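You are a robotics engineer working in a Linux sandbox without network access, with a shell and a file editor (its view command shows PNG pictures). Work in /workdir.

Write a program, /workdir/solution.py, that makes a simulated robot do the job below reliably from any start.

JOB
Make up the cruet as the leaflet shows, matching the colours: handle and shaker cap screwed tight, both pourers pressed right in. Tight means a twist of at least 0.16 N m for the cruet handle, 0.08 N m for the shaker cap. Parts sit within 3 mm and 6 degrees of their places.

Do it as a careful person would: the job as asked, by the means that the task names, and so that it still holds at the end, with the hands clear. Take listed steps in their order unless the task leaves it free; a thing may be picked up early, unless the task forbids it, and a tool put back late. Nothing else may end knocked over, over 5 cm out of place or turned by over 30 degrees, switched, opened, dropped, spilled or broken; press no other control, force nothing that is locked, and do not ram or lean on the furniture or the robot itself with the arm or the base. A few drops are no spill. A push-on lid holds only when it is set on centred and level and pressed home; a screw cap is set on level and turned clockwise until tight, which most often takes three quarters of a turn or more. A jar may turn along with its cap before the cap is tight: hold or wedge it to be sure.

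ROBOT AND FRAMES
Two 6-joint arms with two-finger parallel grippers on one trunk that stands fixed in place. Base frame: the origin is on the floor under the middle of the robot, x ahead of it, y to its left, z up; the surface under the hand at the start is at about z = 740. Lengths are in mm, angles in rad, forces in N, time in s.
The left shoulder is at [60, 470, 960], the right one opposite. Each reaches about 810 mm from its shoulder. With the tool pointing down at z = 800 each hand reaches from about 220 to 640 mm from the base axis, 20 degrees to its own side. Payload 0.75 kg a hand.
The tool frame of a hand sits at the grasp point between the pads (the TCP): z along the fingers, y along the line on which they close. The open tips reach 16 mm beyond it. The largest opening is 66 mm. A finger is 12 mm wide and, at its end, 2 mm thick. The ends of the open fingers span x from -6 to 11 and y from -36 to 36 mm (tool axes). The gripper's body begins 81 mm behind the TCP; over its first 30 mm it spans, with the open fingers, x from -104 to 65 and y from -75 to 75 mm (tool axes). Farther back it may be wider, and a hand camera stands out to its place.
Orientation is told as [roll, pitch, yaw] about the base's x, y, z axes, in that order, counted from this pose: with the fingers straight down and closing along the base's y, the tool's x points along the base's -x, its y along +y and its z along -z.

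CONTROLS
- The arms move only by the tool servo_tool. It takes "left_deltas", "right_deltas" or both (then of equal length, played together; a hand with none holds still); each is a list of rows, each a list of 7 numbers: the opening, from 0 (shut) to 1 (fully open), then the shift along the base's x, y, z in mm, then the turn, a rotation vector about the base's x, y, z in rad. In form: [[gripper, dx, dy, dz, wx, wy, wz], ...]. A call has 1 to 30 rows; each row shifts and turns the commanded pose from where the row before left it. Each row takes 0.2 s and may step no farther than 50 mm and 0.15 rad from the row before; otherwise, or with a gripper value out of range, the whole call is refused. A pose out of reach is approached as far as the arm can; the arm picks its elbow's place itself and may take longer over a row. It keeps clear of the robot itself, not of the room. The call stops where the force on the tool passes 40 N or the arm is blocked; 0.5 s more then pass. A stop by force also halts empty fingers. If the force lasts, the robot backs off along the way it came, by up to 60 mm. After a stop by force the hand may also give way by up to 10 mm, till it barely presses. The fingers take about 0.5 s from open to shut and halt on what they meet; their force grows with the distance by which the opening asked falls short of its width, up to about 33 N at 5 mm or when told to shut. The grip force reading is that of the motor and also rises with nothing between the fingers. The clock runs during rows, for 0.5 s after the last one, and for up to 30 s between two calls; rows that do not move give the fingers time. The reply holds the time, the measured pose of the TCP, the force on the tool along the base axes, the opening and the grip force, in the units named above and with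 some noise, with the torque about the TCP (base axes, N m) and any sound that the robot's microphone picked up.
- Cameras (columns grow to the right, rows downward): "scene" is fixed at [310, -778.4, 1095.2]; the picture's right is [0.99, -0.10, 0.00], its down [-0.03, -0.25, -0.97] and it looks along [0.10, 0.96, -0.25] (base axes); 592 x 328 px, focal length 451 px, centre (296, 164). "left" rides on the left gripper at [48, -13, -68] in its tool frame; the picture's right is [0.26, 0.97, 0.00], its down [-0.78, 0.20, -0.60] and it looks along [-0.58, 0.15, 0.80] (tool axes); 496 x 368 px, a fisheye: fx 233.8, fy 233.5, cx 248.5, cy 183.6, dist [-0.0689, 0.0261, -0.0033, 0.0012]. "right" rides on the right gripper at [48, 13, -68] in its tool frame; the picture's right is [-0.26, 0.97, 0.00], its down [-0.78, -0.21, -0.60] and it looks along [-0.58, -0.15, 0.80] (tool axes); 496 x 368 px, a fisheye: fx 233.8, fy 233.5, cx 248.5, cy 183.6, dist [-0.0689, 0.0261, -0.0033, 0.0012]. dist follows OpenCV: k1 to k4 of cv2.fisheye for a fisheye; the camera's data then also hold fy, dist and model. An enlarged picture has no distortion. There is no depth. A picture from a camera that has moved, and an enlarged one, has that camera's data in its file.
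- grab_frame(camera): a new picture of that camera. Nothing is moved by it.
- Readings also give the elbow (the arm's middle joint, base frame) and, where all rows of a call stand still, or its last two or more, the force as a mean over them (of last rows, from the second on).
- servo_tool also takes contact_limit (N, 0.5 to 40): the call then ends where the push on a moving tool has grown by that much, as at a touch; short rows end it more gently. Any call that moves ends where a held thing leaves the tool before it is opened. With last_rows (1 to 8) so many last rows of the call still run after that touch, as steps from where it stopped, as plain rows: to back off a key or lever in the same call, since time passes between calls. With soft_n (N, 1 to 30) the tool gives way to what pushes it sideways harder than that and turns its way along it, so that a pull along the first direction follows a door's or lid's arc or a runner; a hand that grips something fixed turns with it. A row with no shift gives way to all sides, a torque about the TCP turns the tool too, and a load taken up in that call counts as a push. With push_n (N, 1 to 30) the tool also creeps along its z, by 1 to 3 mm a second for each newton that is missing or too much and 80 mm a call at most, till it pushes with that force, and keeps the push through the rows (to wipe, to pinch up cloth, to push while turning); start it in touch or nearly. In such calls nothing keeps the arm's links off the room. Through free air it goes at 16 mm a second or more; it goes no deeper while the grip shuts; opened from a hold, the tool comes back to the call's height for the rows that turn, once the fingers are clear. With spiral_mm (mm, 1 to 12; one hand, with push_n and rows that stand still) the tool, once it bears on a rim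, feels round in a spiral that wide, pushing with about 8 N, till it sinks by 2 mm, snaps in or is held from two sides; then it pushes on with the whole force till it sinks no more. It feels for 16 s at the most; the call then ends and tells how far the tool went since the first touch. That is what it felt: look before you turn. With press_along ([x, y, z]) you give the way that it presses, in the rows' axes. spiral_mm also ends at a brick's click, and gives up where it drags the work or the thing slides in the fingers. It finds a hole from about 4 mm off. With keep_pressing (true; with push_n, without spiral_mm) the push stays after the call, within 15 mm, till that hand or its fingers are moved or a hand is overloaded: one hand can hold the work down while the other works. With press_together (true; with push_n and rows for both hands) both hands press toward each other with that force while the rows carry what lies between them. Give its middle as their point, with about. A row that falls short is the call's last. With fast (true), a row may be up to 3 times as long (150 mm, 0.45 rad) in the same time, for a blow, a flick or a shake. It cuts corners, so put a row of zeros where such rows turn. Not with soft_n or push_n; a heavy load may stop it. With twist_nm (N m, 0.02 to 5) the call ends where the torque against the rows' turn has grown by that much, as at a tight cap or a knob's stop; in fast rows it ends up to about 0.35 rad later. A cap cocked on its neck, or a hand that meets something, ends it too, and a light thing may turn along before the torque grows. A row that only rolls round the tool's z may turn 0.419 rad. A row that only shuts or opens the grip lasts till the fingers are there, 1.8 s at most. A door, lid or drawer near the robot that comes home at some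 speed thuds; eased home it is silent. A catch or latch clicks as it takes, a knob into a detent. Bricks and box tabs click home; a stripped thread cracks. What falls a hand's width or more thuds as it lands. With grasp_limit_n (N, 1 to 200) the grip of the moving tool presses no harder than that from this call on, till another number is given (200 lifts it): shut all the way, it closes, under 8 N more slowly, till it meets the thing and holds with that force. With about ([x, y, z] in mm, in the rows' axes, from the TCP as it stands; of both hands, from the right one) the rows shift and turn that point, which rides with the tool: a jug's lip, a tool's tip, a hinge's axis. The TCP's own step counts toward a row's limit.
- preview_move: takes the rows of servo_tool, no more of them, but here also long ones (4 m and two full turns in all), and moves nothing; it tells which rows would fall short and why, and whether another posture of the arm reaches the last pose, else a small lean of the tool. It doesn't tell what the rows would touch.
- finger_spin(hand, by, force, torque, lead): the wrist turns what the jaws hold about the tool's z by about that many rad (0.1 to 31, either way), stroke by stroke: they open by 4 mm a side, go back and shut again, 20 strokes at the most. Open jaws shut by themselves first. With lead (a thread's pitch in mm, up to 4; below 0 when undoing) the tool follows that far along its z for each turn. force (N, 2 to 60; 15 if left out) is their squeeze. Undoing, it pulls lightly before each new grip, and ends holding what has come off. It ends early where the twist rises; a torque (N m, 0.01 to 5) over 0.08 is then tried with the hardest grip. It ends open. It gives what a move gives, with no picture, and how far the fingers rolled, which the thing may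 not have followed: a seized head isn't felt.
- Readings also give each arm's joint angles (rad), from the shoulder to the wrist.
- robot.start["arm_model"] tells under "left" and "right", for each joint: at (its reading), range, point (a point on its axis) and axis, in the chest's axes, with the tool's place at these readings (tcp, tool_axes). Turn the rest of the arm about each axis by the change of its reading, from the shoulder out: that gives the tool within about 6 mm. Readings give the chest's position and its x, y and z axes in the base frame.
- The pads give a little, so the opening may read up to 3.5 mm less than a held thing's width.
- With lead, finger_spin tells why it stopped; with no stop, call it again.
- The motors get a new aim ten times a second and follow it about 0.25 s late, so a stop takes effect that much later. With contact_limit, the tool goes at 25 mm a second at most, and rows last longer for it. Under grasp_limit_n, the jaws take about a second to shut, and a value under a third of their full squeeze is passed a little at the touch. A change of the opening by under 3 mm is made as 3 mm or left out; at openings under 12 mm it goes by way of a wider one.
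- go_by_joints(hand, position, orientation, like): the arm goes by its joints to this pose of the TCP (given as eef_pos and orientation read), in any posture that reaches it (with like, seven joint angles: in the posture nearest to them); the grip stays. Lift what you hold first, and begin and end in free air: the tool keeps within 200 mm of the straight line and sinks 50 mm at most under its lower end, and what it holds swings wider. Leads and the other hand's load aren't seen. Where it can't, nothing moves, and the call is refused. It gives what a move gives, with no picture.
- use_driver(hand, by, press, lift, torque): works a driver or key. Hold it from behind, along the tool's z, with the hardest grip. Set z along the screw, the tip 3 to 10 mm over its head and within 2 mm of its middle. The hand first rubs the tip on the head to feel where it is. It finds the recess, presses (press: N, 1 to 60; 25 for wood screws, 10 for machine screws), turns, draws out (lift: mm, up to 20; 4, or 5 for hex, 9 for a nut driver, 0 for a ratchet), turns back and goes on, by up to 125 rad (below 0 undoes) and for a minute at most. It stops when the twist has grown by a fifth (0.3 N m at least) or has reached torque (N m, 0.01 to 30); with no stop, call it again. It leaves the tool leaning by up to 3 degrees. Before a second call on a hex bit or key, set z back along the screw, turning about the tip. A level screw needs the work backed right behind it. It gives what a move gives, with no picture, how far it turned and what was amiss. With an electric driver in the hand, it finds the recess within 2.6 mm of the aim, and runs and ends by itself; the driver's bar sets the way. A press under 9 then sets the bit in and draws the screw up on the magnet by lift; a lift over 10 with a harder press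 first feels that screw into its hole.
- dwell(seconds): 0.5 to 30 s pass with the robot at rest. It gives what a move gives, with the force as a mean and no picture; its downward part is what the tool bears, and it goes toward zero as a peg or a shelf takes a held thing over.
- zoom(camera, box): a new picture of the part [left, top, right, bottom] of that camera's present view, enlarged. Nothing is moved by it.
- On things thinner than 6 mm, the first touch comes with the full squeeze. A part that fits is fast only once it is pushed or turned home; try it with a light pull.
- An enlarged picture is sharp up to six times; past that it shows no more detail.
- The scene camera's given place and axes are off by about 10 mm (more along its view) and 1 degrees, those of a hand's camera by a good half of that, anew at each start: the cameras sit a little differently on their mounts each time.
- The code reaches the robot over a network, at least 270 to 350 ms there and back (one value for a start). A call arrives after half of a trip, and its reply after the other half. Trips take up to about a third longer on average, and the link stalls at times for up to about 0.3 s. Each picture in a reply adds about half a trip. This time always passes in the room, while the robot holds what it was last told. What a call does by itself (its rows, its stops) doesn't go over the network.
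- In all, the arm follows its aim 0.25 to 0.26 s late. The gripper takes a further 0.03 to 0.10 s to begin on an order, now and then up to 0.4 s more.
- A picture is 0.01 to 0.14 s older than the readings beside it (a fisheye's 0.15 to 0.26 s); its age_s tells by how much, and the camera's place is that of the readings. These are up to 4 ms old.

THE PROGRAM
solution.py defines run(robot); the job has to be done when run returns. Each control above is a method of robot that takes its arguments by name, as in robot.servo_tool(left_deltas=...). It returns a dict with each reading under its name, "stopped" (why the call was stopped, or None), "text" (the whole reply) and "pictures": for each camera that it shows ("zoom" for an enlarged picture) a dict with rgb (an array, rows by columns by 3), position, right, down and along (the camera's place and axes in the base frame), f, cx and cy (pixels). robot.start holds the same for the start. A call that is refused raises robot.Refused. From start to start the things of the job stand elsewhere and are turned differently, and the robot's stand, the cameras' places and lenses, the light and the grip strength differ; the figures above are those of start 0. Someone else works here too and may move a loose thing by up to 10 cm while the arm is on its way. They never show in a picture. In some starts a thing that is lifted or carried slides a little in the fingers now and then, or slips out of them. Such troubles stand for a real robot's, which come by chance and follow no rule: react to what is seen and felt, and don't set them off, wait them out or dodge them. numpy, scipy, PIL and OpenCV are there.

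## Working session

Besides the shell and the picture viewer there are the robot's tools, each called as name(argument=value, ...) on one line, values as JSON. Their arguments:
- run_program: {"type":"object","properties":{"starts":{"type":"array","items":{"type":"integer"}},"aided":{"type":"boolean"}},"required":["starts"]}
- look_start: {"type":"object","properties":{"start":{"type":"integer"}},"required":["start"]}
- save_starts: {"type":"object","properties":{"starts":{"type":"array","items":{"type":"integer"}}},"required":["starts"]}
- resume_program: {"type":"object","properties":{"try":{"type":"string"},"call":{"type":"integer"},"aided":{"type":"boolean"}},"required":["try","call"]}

Start 0 reads:
t: 0.0
left_eef_pos: [325.2, 138.1, 996.6]
left_orientation: [0.017, 0.014, -0.002]
left_contact_force: [-0.1, 0.8, 0.8]
left_ft_torque: [-0.02, -0.01, 0.01]
left_finger_gap: 66.1
left_grip_force: 0.1
left_joint angles: [0.897, 0.251, 0.0, 1.452, 0.0, 1.463, 0.894]
left_elbow: [142.3, 367.1, 1235.9]
right_eef_pos: [366.2, -200.8, 1026.8]
right_orientation: [-0.012, 0.016, 0.005]
right_contact_force: [0.2, -0.3, 0.1]
right_ft_torque: [-0.01, 0.01, 0.03]
right_finger_gap: 66.1
right_grip_force: 0.1
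right_joint angles: [0.721, 0.18, 0.0, 1.452, 0.002, 1.531, 0.714]
right_elbow: [143.9, -396.0, 1245.0]
chest position: [-0.1, -0.1, 960.1]
chest axes: [[1.0, 0.0004, 0.0], [-0.0004, 1.0, 0.0], [0.0, 0.0, 1.0]]
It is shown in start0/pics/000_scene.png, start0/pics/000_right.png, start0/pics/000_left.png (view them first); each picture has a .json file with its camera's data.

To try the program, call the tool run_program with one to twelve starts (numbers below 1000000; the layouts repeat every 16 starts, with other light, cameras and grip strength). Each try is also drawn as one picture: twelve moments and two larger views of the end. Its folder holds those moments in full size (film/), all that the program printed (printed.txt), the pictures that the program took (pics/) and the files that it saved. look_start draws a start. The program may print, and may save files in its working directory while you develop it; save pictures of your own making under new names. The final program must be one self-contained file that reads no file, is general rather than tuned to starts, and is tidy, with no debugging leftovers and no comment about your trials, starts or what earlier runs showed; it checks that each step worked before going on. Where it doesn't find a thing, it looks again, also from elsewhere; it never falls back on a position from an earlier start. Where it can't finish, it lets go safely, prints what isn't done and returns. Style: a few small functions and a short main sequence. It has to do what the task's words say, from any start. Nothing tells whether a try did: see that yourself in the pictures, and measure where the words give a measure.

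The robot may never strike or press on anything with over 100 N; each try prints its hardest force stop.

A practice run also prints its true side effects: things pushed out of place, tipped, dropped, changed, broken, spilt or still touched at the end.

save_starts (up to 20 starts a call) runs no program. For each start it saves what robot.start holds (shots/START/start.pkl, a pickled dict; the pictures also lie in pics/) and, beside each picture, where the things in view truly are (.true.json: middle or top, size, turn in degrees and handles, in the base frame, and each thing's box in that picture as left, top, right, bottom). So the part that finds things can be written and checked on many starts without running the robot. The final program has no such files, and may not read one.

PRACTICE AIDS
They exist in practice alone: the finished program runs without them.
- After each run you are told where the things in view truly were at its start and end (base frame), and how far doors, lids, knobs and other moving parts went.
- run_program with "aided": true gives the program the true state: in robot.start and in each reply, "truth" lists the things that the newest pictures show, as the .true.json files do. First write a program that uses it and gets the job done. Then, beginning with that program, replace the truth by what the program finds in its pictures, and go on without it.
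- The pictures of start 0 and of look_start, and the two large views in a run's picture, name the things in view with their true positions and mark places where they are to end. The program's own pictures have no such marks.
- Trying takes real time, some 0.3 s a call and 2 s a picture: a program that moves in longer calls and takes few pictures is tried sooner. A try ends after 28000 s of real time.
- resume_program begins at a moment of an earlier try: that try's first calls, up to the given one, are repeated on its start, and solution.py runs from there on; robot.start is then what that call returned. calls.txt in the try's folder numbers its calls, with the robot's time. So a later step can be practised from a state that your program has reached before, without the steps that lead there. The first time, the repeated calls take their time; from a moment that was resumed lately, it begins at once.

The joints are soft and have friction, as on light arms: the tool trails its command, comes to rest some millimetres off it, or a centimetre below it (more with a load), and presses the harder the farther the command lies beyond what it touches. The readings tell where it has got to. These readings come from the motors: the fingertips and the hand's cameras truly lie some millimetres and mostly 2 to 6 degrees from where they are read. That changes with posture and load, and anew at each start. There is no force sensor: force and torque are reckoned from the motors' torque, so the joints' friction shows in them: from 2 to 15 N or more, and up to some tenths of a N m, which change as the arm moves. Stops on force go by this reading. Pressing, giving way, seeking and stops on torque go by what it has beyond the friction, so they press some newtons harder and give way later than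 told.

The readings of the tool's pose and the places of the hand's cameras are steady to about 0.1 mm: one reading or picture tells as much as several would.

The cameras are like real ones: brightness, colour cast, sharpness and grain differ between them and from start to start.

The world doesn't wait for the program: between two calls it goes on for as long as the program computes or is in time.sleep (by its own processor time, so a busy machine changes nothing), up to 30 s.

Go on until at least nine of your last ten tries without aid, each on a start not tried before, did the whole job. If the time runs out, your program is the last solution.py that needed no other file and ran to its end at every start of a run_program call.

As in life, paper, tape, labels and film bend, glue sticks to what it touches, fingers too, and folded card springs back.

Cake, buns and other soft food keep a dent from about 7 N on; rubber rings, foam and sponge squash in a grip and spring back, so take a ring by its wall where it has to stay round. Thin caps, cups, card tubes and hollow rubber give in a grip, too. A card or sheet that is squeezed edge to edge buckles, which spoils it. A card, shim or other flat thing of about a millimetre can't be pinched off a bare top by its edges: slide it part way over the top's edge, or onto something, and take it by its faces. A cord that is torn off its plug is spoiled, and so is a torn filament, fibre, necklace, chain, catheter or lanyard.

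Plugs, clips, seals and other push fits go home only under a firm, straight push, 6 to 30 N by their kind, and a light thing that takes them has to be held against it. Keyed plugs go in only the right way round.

```bash
cd /workdir; ls -laR . | head -50; cat start0/pics/*.json; nproc; free -g; python3 -c "import cv2, scipy, numpy; print(cv2.__version__, scipy.__version__, numpy.__version__)"; pip list 2>/dev/null
```

```text
.:
total 16
drwxr-xr-x  4 agent agent 4096 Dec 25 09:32 .
drwxr-xr-x 22 root  root  4096 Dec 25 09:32 ..
drwxr-xr-x  2 agent agent 4096 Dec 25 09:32 pics
drwxr-xr-x  3 agent agent 4096 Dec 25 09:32 start0

./pics:
total 8
drwxr-xr-x 2 agent agent 4096 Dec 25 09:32 .
drwxr-xr-x 4 agent agent 4096 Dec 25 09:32 ..

./start0:
total 12
drwxr-xr-x 3 agent agent 4096 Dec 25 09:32 .
drwxr-xr-x 4 agent agent 4096 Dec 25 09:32 ..
drwxr-xr-x 2 agent agent 4096 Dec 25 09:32 pics

./start0/pics:
total 860
drwxr-xr-x 2 agent agent   4096 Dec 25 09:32 .
drwxr-xr-x 3 agent agent   4096 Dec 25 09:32 ..
-rw-r--r-- 1 agent agent    272 Jan  1  1970 000_left.json
-rw-r--r-- 1 agent agent 273288 Jan  1  1970 000_left.png
-rw-r--r-- 1 agent agent    276 Jan  1  1970 000_right.json
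-rw-r--r-- 1 agent agent 261164 Jan  1  1970 000_right.png
-rw-r--r-- 1 agent agent    197 Jan  1  1970 000_scene.json
-rw-r--r-- 1 agent agent 321854 Jan  1  1970 000_scene.png
{"position": [279.3, 124.2, 1065.3], "right": [-0.2541, 0.967, 0.0204], "down": [0.7842, 0.1937, 0.5896], "along": [0.5662, 0.1659, -0.8074], "f": 233.8, "cx": 248.5, "cy": 183.6, "fy": 233.5, "dist": [-0.0689, 0.0261, -0.0033, 0.0012], "model": "fisheye", "age_s": 0.258}{"position": [319.5, -188.1, 1095.4], "right": [0.2505, 0.9681, -0.0154], "down": [0.7851, -0.1938, 0.5882], "along": [0.5664, -0.1594, -0.8086], "f": 233.8, "cx": 248.5, "cy": 183.6, "fy": 233.5, "dist": [-0.0689, 0.0261, -0.0033, 0.0012], "model": "fisheye", "age_s": 0.198}{"position": [310.0, -778.4, 1095.2], "right": [0.9947, -0.1029, 0.0], "down": [-0.0256, -0.2473, -0.9686], "along": [0.0997, 0.9635, -0.2486], "f": 450.6, "cx": 296.0, "cy": 164.0, "age_s": 0.048}2
               total        used        free      shared  buff/cache   available
Mem:               3           0           3           0           0           3
Swap:              0           0           0
4.12.0 1.16.1 2.3.5
```

View /workdir/start0/pics/000_scene.png

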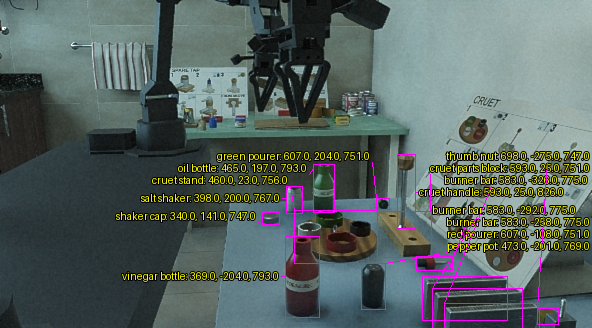

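View /workdir/start0/pics/000_right.png

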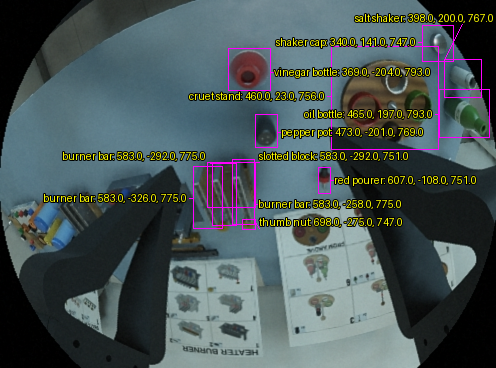

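View /workdir/start0/pics/000_left.png

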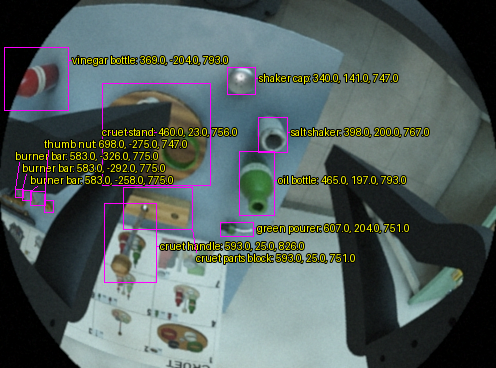

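save_starts(starts=[0,1,2,3,4,5,6,7,8,9,10,11,12,13,14,15])

```text
shots/0: start.pkl, pics/000_scene.true.json, pics/000_right.true.json, pics/000_left.true.json
shots/1: start.pkl, pics/000_scene.true.json, pics/000_right.true.json, pics/000_left.true.json
shots/2: start.pkl, pics/000_scene.true.json, pics/000_right.true.json, pics/000_left.true.json
shots/3: start.pkl, pics/000_scene.true.json, pics/000_right.true.json, pics/000_left.true.json
shots/4: start.pkl, pics/000_scene.true.json, pics/000_right.true.json, pics/000_left.true.json
shots/5: start.pkl, pics/000_scene.true.json, pics/000_right.true.json, pics/000_left.true.json
shots/6: start.pkl, pics/000_scene.true.json, pics/000_right.true.json, pics/000_left.true.json
shots/7: start.pkl, pics/000_scene.true.json, pics/000_right.true.json, pics/000_left.true.json
shots/8: start.pkl, pics/000_scene.true.json, pics/000_right.true.json, pics/000_left.true.json
shots/9: start.pkl, pics/000_scene.true.json, pics/000_right.true.json, pics/000_left.true.json
shots/10: start.pkl, pics/000_scene.true.json, pics/000_right.true.json, pics/000_left.true.json
shots/11: start.pkl, pics/000_scene.true.json, pics/000_right.true.json, pics/000_left.true.json
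shots/12: start.pkl, pics/000_scene.true.json, pics/000_right.true.json, pics/000_left.true.json
shots/13: start.pkl, pics/000_scene.true.json, pics/000_right.true.json, pics/000_left.true.json
shots/14: start.pkl, pics/000_scene.true.json, pics/000_right.true.json, pics/000_left.true.json
shots/15: start.pkl, pics/000_scene.true.json, pics/000_right.true.json, pics/000_left.true.json
```

look_start(start=1)

```text
t: 0.0
left_eef_pos: [392.0, 219.9, 1019.6]
left_orientation: [0.014, 0.017, -0.001]
left_contact_force: [-0.6, 0.0, -0.7]
left_ft_torque: [0.0, 0.01, -0.01]
left_finger_gap: 65.9
left_grip_force: 0.0
left_joint angles: [0.646, 0.211, 0.0, 1.433, 0.0, 1.522, 0.642]
left_elbow: [157.0, 397.0, 1241.3]
right_eef_pos: [276.1, -83.1, 1045.1]
right_orientation: [-0.017, 0.012, 0.005]
right_contact_force: [-0.5, 0.0, -0.2]
right_ft_torque: [0.03, -0.02, 0.03]
right_finger_gap: 65.9
right_grip_force: 0.1
right_joint angles: [1.061, 0.309, 0.0, 1.206, 0.003, 1.649, 1.054]
right_elbow: [132.1, -341.0, 1227.9]
chest position: [-0.2, -0.0, 960.1]
chest axes: [[1.0, 0.0, 0.0], [0.0, 1.0, 0.0], [0.0, 0.0, 1.0]]
pictures: runs/002_start1/pics/000_scene.png, runs/002_start1/pics/000_right.png, runs/002_start1/pics/000_left.png
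```

```bash
cd /workdir; ls shots/0 shots/0/pics; cat shots/0/pics/000_scene.true.json; echo; python3 -c "
import pickle
d=pickle.load(open('shots/0/start.pkl','rb'))
for k,v in d.items():
    if k=='pictures':
        for c,p in v.items(): print(c,{a:(b.shape if a=='rgb' else b) for a,b in p.items()})
    else: print(k,repr(v))
"
```

```text
shots/0:
pics
start.pkl

shots/0/pics:
000_left.json
000_left.png
000_left.true.json
000_right.json
000_right.png
000_right.true.json
000_scene.json
000_scene.png
000_scene.true.json
{"time_s": 0.0, "things": [{"name": "cruet stand", "centre": [460.0, 23.0, 756.0], "size": [190.0, 160.0, 32.0], "yaw": -89.0, "tilt": 0, "foot_top_z": [740.0, 772.0], "box": [294, 210, 377, 263]}, {"name": "oil bottle", "centre": [465.0, 197.0, 793.0], "size": [48.0, 48.0, 106.0], "yaw": 21.0, "tilt": 0, "foot_top_z": [740.0, 846.0], "box": [313, 164, 334, 212]}, {"name": "vinegar bottle", "centre": [369.0, -204.0, 793.0], "size": [48.0, 48.0, 106.0], "yaw": -140.0, "tilt": 0, "foot_top_z": [740.0, 846.0], "box": [285, 236, 319, 317]}, {"name": "salt shaker", "centre": [398.0, 200.0, 767.0], "size": [36.0, 36.0, 54.0], "yaw": -84.0, "tilt": 0, "foot_top_z": [740.0, 794.0], "box": [286, 186, 302, 213]}, {"name": "pepper pot", "centre": [473.0, -201.0, 769.0], "size": [32.0, 32.0, 58.0], "yaw": -108.0, "tilt": 0, "foot_top_z": [740.0, 798.0], "box": [361, 263, 385, 309]}, {"name": "cruet handle", "centre": [593.0, 25.0, 826.0], "size": [32.0, 32.0, 162.0], "yaw": 90.0, "tilt": 0, "foot_top_z": [745.0, 907.0], "box": [397, 154, 415, 228]}, {"name": "green pourer", "centre": [607.0, 204.0, 751.0], "size": [23.0, 23.0, 62.0], "yaw": 176.0, "tilt": 90, "foot_top_z": [738.0, 765.0], "box": [376, 198, 389, 209]}, {"name": "red pourer", "centre": [607.0, -108.0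, 751.0], "size": [23.0, 23.0, 62.0], "yaw": 88.0, "tilt": 90, "foot_top_z": [738.0, 765.0], "box": [416, 256, 452, 270]}, {"name": "shaker cap", "centre": [340.0, 141.0, 747.0], "size": [37.0, 37.0, 15.0], "yaw": 75.0, "tilt": 0, "foot_top_z": [740.0, 755.0], "box": [262, 212, 279, 224]}, {"name": "burner bar", "centre": [583.0, -258.0, 775.0], "size": [12.0, 110.0, 55.0], "yaw": -90.0, "tilt": 0, "foot_top_z": [748.0, 803.0], "box": [422, 276, 507, 320]}, {"name": "burner bar", "centre": [583.0, -292.0, 775.0], "size": [12.0, 110.0, 55.0], "yaw": -90.0, "tilt": 0, "foot_top_z": [748.0, 803.0], "box": [432, 288, 522, 328]}, {"name": "burner bar", "centre": [583.0, -326.0, 775.0], "size": [12.0, 110.0, 55.0], "yaw": -90.0, "tilt": 0, "foot_top_z": [748.0, 803.0], "box": [444, 303, 539, 328]}, {"name": "slotted block", "centre": [583.0, -292.0, 751.0], "size": [96.0, 80.0, 22.0], "yaw": -90.0, "tilt": 0, "foot_top_z": [740.0, 762.0]}, {"name": "cruet parts block", "centre": [593.0, 25.0, 751.0], "size": [170.0, 50.0, 23.0], "yaw": -90.0, "tilt": 0, "foot_top_z": [740.0, 763.0], "box": [377, 211, 431, 257]}, {"name": "thumb nut", "centre": [698.0, -275.0, 747.0], "size": [28.0, 28.0, 14.0], "yaw": 90.0, "tilt": 0, "foot_top_z": [740.0, 754.0], "box": [537, 308, 558, 324]}]}
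stopped None
text 't: 0.0\nleft_eef_pos: [325.2, 138.1, 996.6]\nleft_orientation: [0.017, 0.014, -0.002]\nleft_contact_force: [-0.1, 0.8, 0.8]\nleft_ft_torque: [-0.02, -0.01, 0.01]\nleft_finger_gap: 66.1\nleft_grip_force: 0.1\nleft_joint angles: [0.897, 0.251, 0.0, 1.452, 0.0, 1.463, 0.894]\nleft_elbow: [142.3, 367.1, 1235.9]\nright_eef_pos: [366.2, -200.8, 1026.8]\nright_orientation: [-0.012, 0.016, 0.005]\nright_contact_force: [0.2, -0.3, 0.1]\nright_ft_torque: [-0.01, 0.01, 0.03]\nright_finger_gap: 66.1\nright_grip_force: 0.1\nright_joint angles: [0.721, 0.18, 0.0, 1.452, 0.002, 1.531, 0.714]\nright_elbow: [143.9, -396.0, 1245.0]\nchest position: [-0.1, -0.1, 960.1]\nchest axes: [[1.0, 0.0004, 0.0], [-0.0004, 1.0, 0.0], [0.0, 0.0, 1.0]]'
t 0.0
left_eef_pos [325.2, 138.1, 996.6]
left_orientation [0.017, 0.014, -0.002]
left_contact_force [-0.1, 0.8, 0.8]
left_ft_torque [-0.02, -0.01, 0.01]
left_finger_gap 66.1
left_grip_force 0.1
left_joint angles [0.897, 0.251, 0.0, 1.452, 0.0, 1.463, 0.894]
left_elbow [142.3, 367.1, 1235.9]
right_eef_pos [366.2, -200.8, 1026.8]
right_orientation [-0.012, 0.016, 0.005]
right_contact_force [0.2, -0.3, 0.1]
right_ft_torque [-0.01, 0.01, 0.03]
right_finger_gap 66.1
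right_grip_force 0.1
right_joint angles [0.721, 0.18, 0.0, 1.452, 0.002, 1.531, 0.714]
right_elbow [143.9, -396.0, 1245.0]
chest position [-0.1, -0.1, 960.1]
chest axes [[1.0, 0.0004, 0.0], [-0.0004, 1.0, 0.0], [0.0, 0.0, 1.0]]
scene {'position': array([ 310. , -778.4, 1095.2]), 'right': array([ 0.9947, -0.1029,  0.    ]), 'down': array([-0.0256, -0.2473, -0.9686]), 'along': array([ 0.0997,  0.9635, -0.2486]), 'f': 450.6, 'cx': 296.0, 'cy': 164.0, 'age_s': 0.048, 'rgb': (328, 592, 3)}
right {'position': array([ 319.5, -188.1, 1095.4]), 'right': array([ 0.2505,  0.9681, -0.0154]), 'down': array([ 0.7851, -0.1938,  0.5882]), 'along': array([ 0.5664, -0.1594, -0.8086]), 'f': 233.8, 'cx': 248.5, 'cy': 183.6, 'fy': 233.5, 'dist': array([-0.0689,  0.0261, -0.0033,  0.0012]), 'model': 'fisheye', 'age_s': 0.198, 'rgb': (368, 496, 3)}
left {'position': array([ 279.3,  124.2, 1065.3]), 'right': array([-0.2541,  0.967 ,  0.0204]), 'down': array([0.7842, 0.1937, 0.5896]), 'along': array([ 0.5662,  0.1659, -0.8074]), 'f': 233.8, 'cx': 248.5, 'cy': 183.6, 'fy': 233.5, 'dist': array([-0.0689,  0.0261, -0.0033,  0.0012]), 'model': 'fisheye', 'age_s': 0.258, 'rgb': (368, 496, 3)}
arm_model {'left': {'at': [0.89658, 0.2508, 0.0, 1.45229, 0.00035, 1.46224, 0.89291], 'range': [[-3.05433, 3.05433], [-1.81514, 1.22173], [0.0, 0.0], [0.03491, 3.10669], [-3.05433, 3.05433], [-1.8326, 2.19911], [-3.05433, 3.05433]], 'point': [[60.0, 470.0, -48.0], [60.0, 470.0, 0.0], [60.0, 470.0, 0.0], [142.5, 366.8, 275.8], [266.3, 211.9, 249.4], [328.2, 134.5, 236.3], [326.6, 136.4, 131.5]], 'axis': [[0.0, 0.0, -1.0], [0.7812, 0.6243, 0.0], [0.0, 0.0, 0.0], [0.7812, 0.6243, 0.0], [-0.6189, 0.7743, 0.1319], [0.7811, 0.6244, -0.0004], [0.0151, -0.0182, 0.9997]], 'slides': [False, False, False, False, False, False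, False], 'tcp': [325.2, 138.1, 36.6], 'tool_axes': [[-0.9999, 0.0026, 0.0143], [0.0029, 0.9998, 0.0182], [-0.0143, 0.0182, -0.9997]]}, 'right': {'at': [0.72012, 0.17907, 0.0, 1.45211, 0.00157, 1.5303, 0.71436], 'range': [[-3.05433, 3.05433], [-1.81514, 1.22173], [0.0, 0.0], [0.03491, 3.10669], [-3.05433, 3.05433], [-1.8326, 2.19911], [-3.05433, 3.05433]], 'point': [[60.0, -470.0, -48.1], [60.0, -470.0, 0.0], [60.0, -470.0, 0.0], [144.2, -396.1, 284.6], [294.3, -264.4, 272.5], [369.3, -198.6, 266.5], [367.6, -199.8, 161.8]], 'axis': [[0.0, 0.0, 1.0], [-0.6595, 0.7517, 0.0], [0.0, 0.0, 0.0], [-0.6595, 0.7517, 0.0], [0.7503, 0.6583, -0.0604], [-0.6595, 0.7517, 0.0016], [-0.016, -0.0119, -0.9998]], 'slides': [False, False, False, False, False, False, False], 'tcp': [366.2, -201.0, 66.8], 'tool_axes': [[-0.9999, -0.0049, 0.0152], [-0.0051, 0.9999, -0.0118], [-0.0152, -0.0119, -0.9998]]}}
```

```bash
cd /workdir; mkdir -p v; python3 -c "
from PIL import Image
for g in range(2):
  W=Image.new('RGB',(592*2,328*4))
  for i in range(8):
    W.paste(Image.open(f'shots/{g*8+i}/pics/000_scene.png'),((i%2)*592,(i//2)*328))
  W.save(f'v/scenes{g}.png')
"
```

```text
(no output)
```

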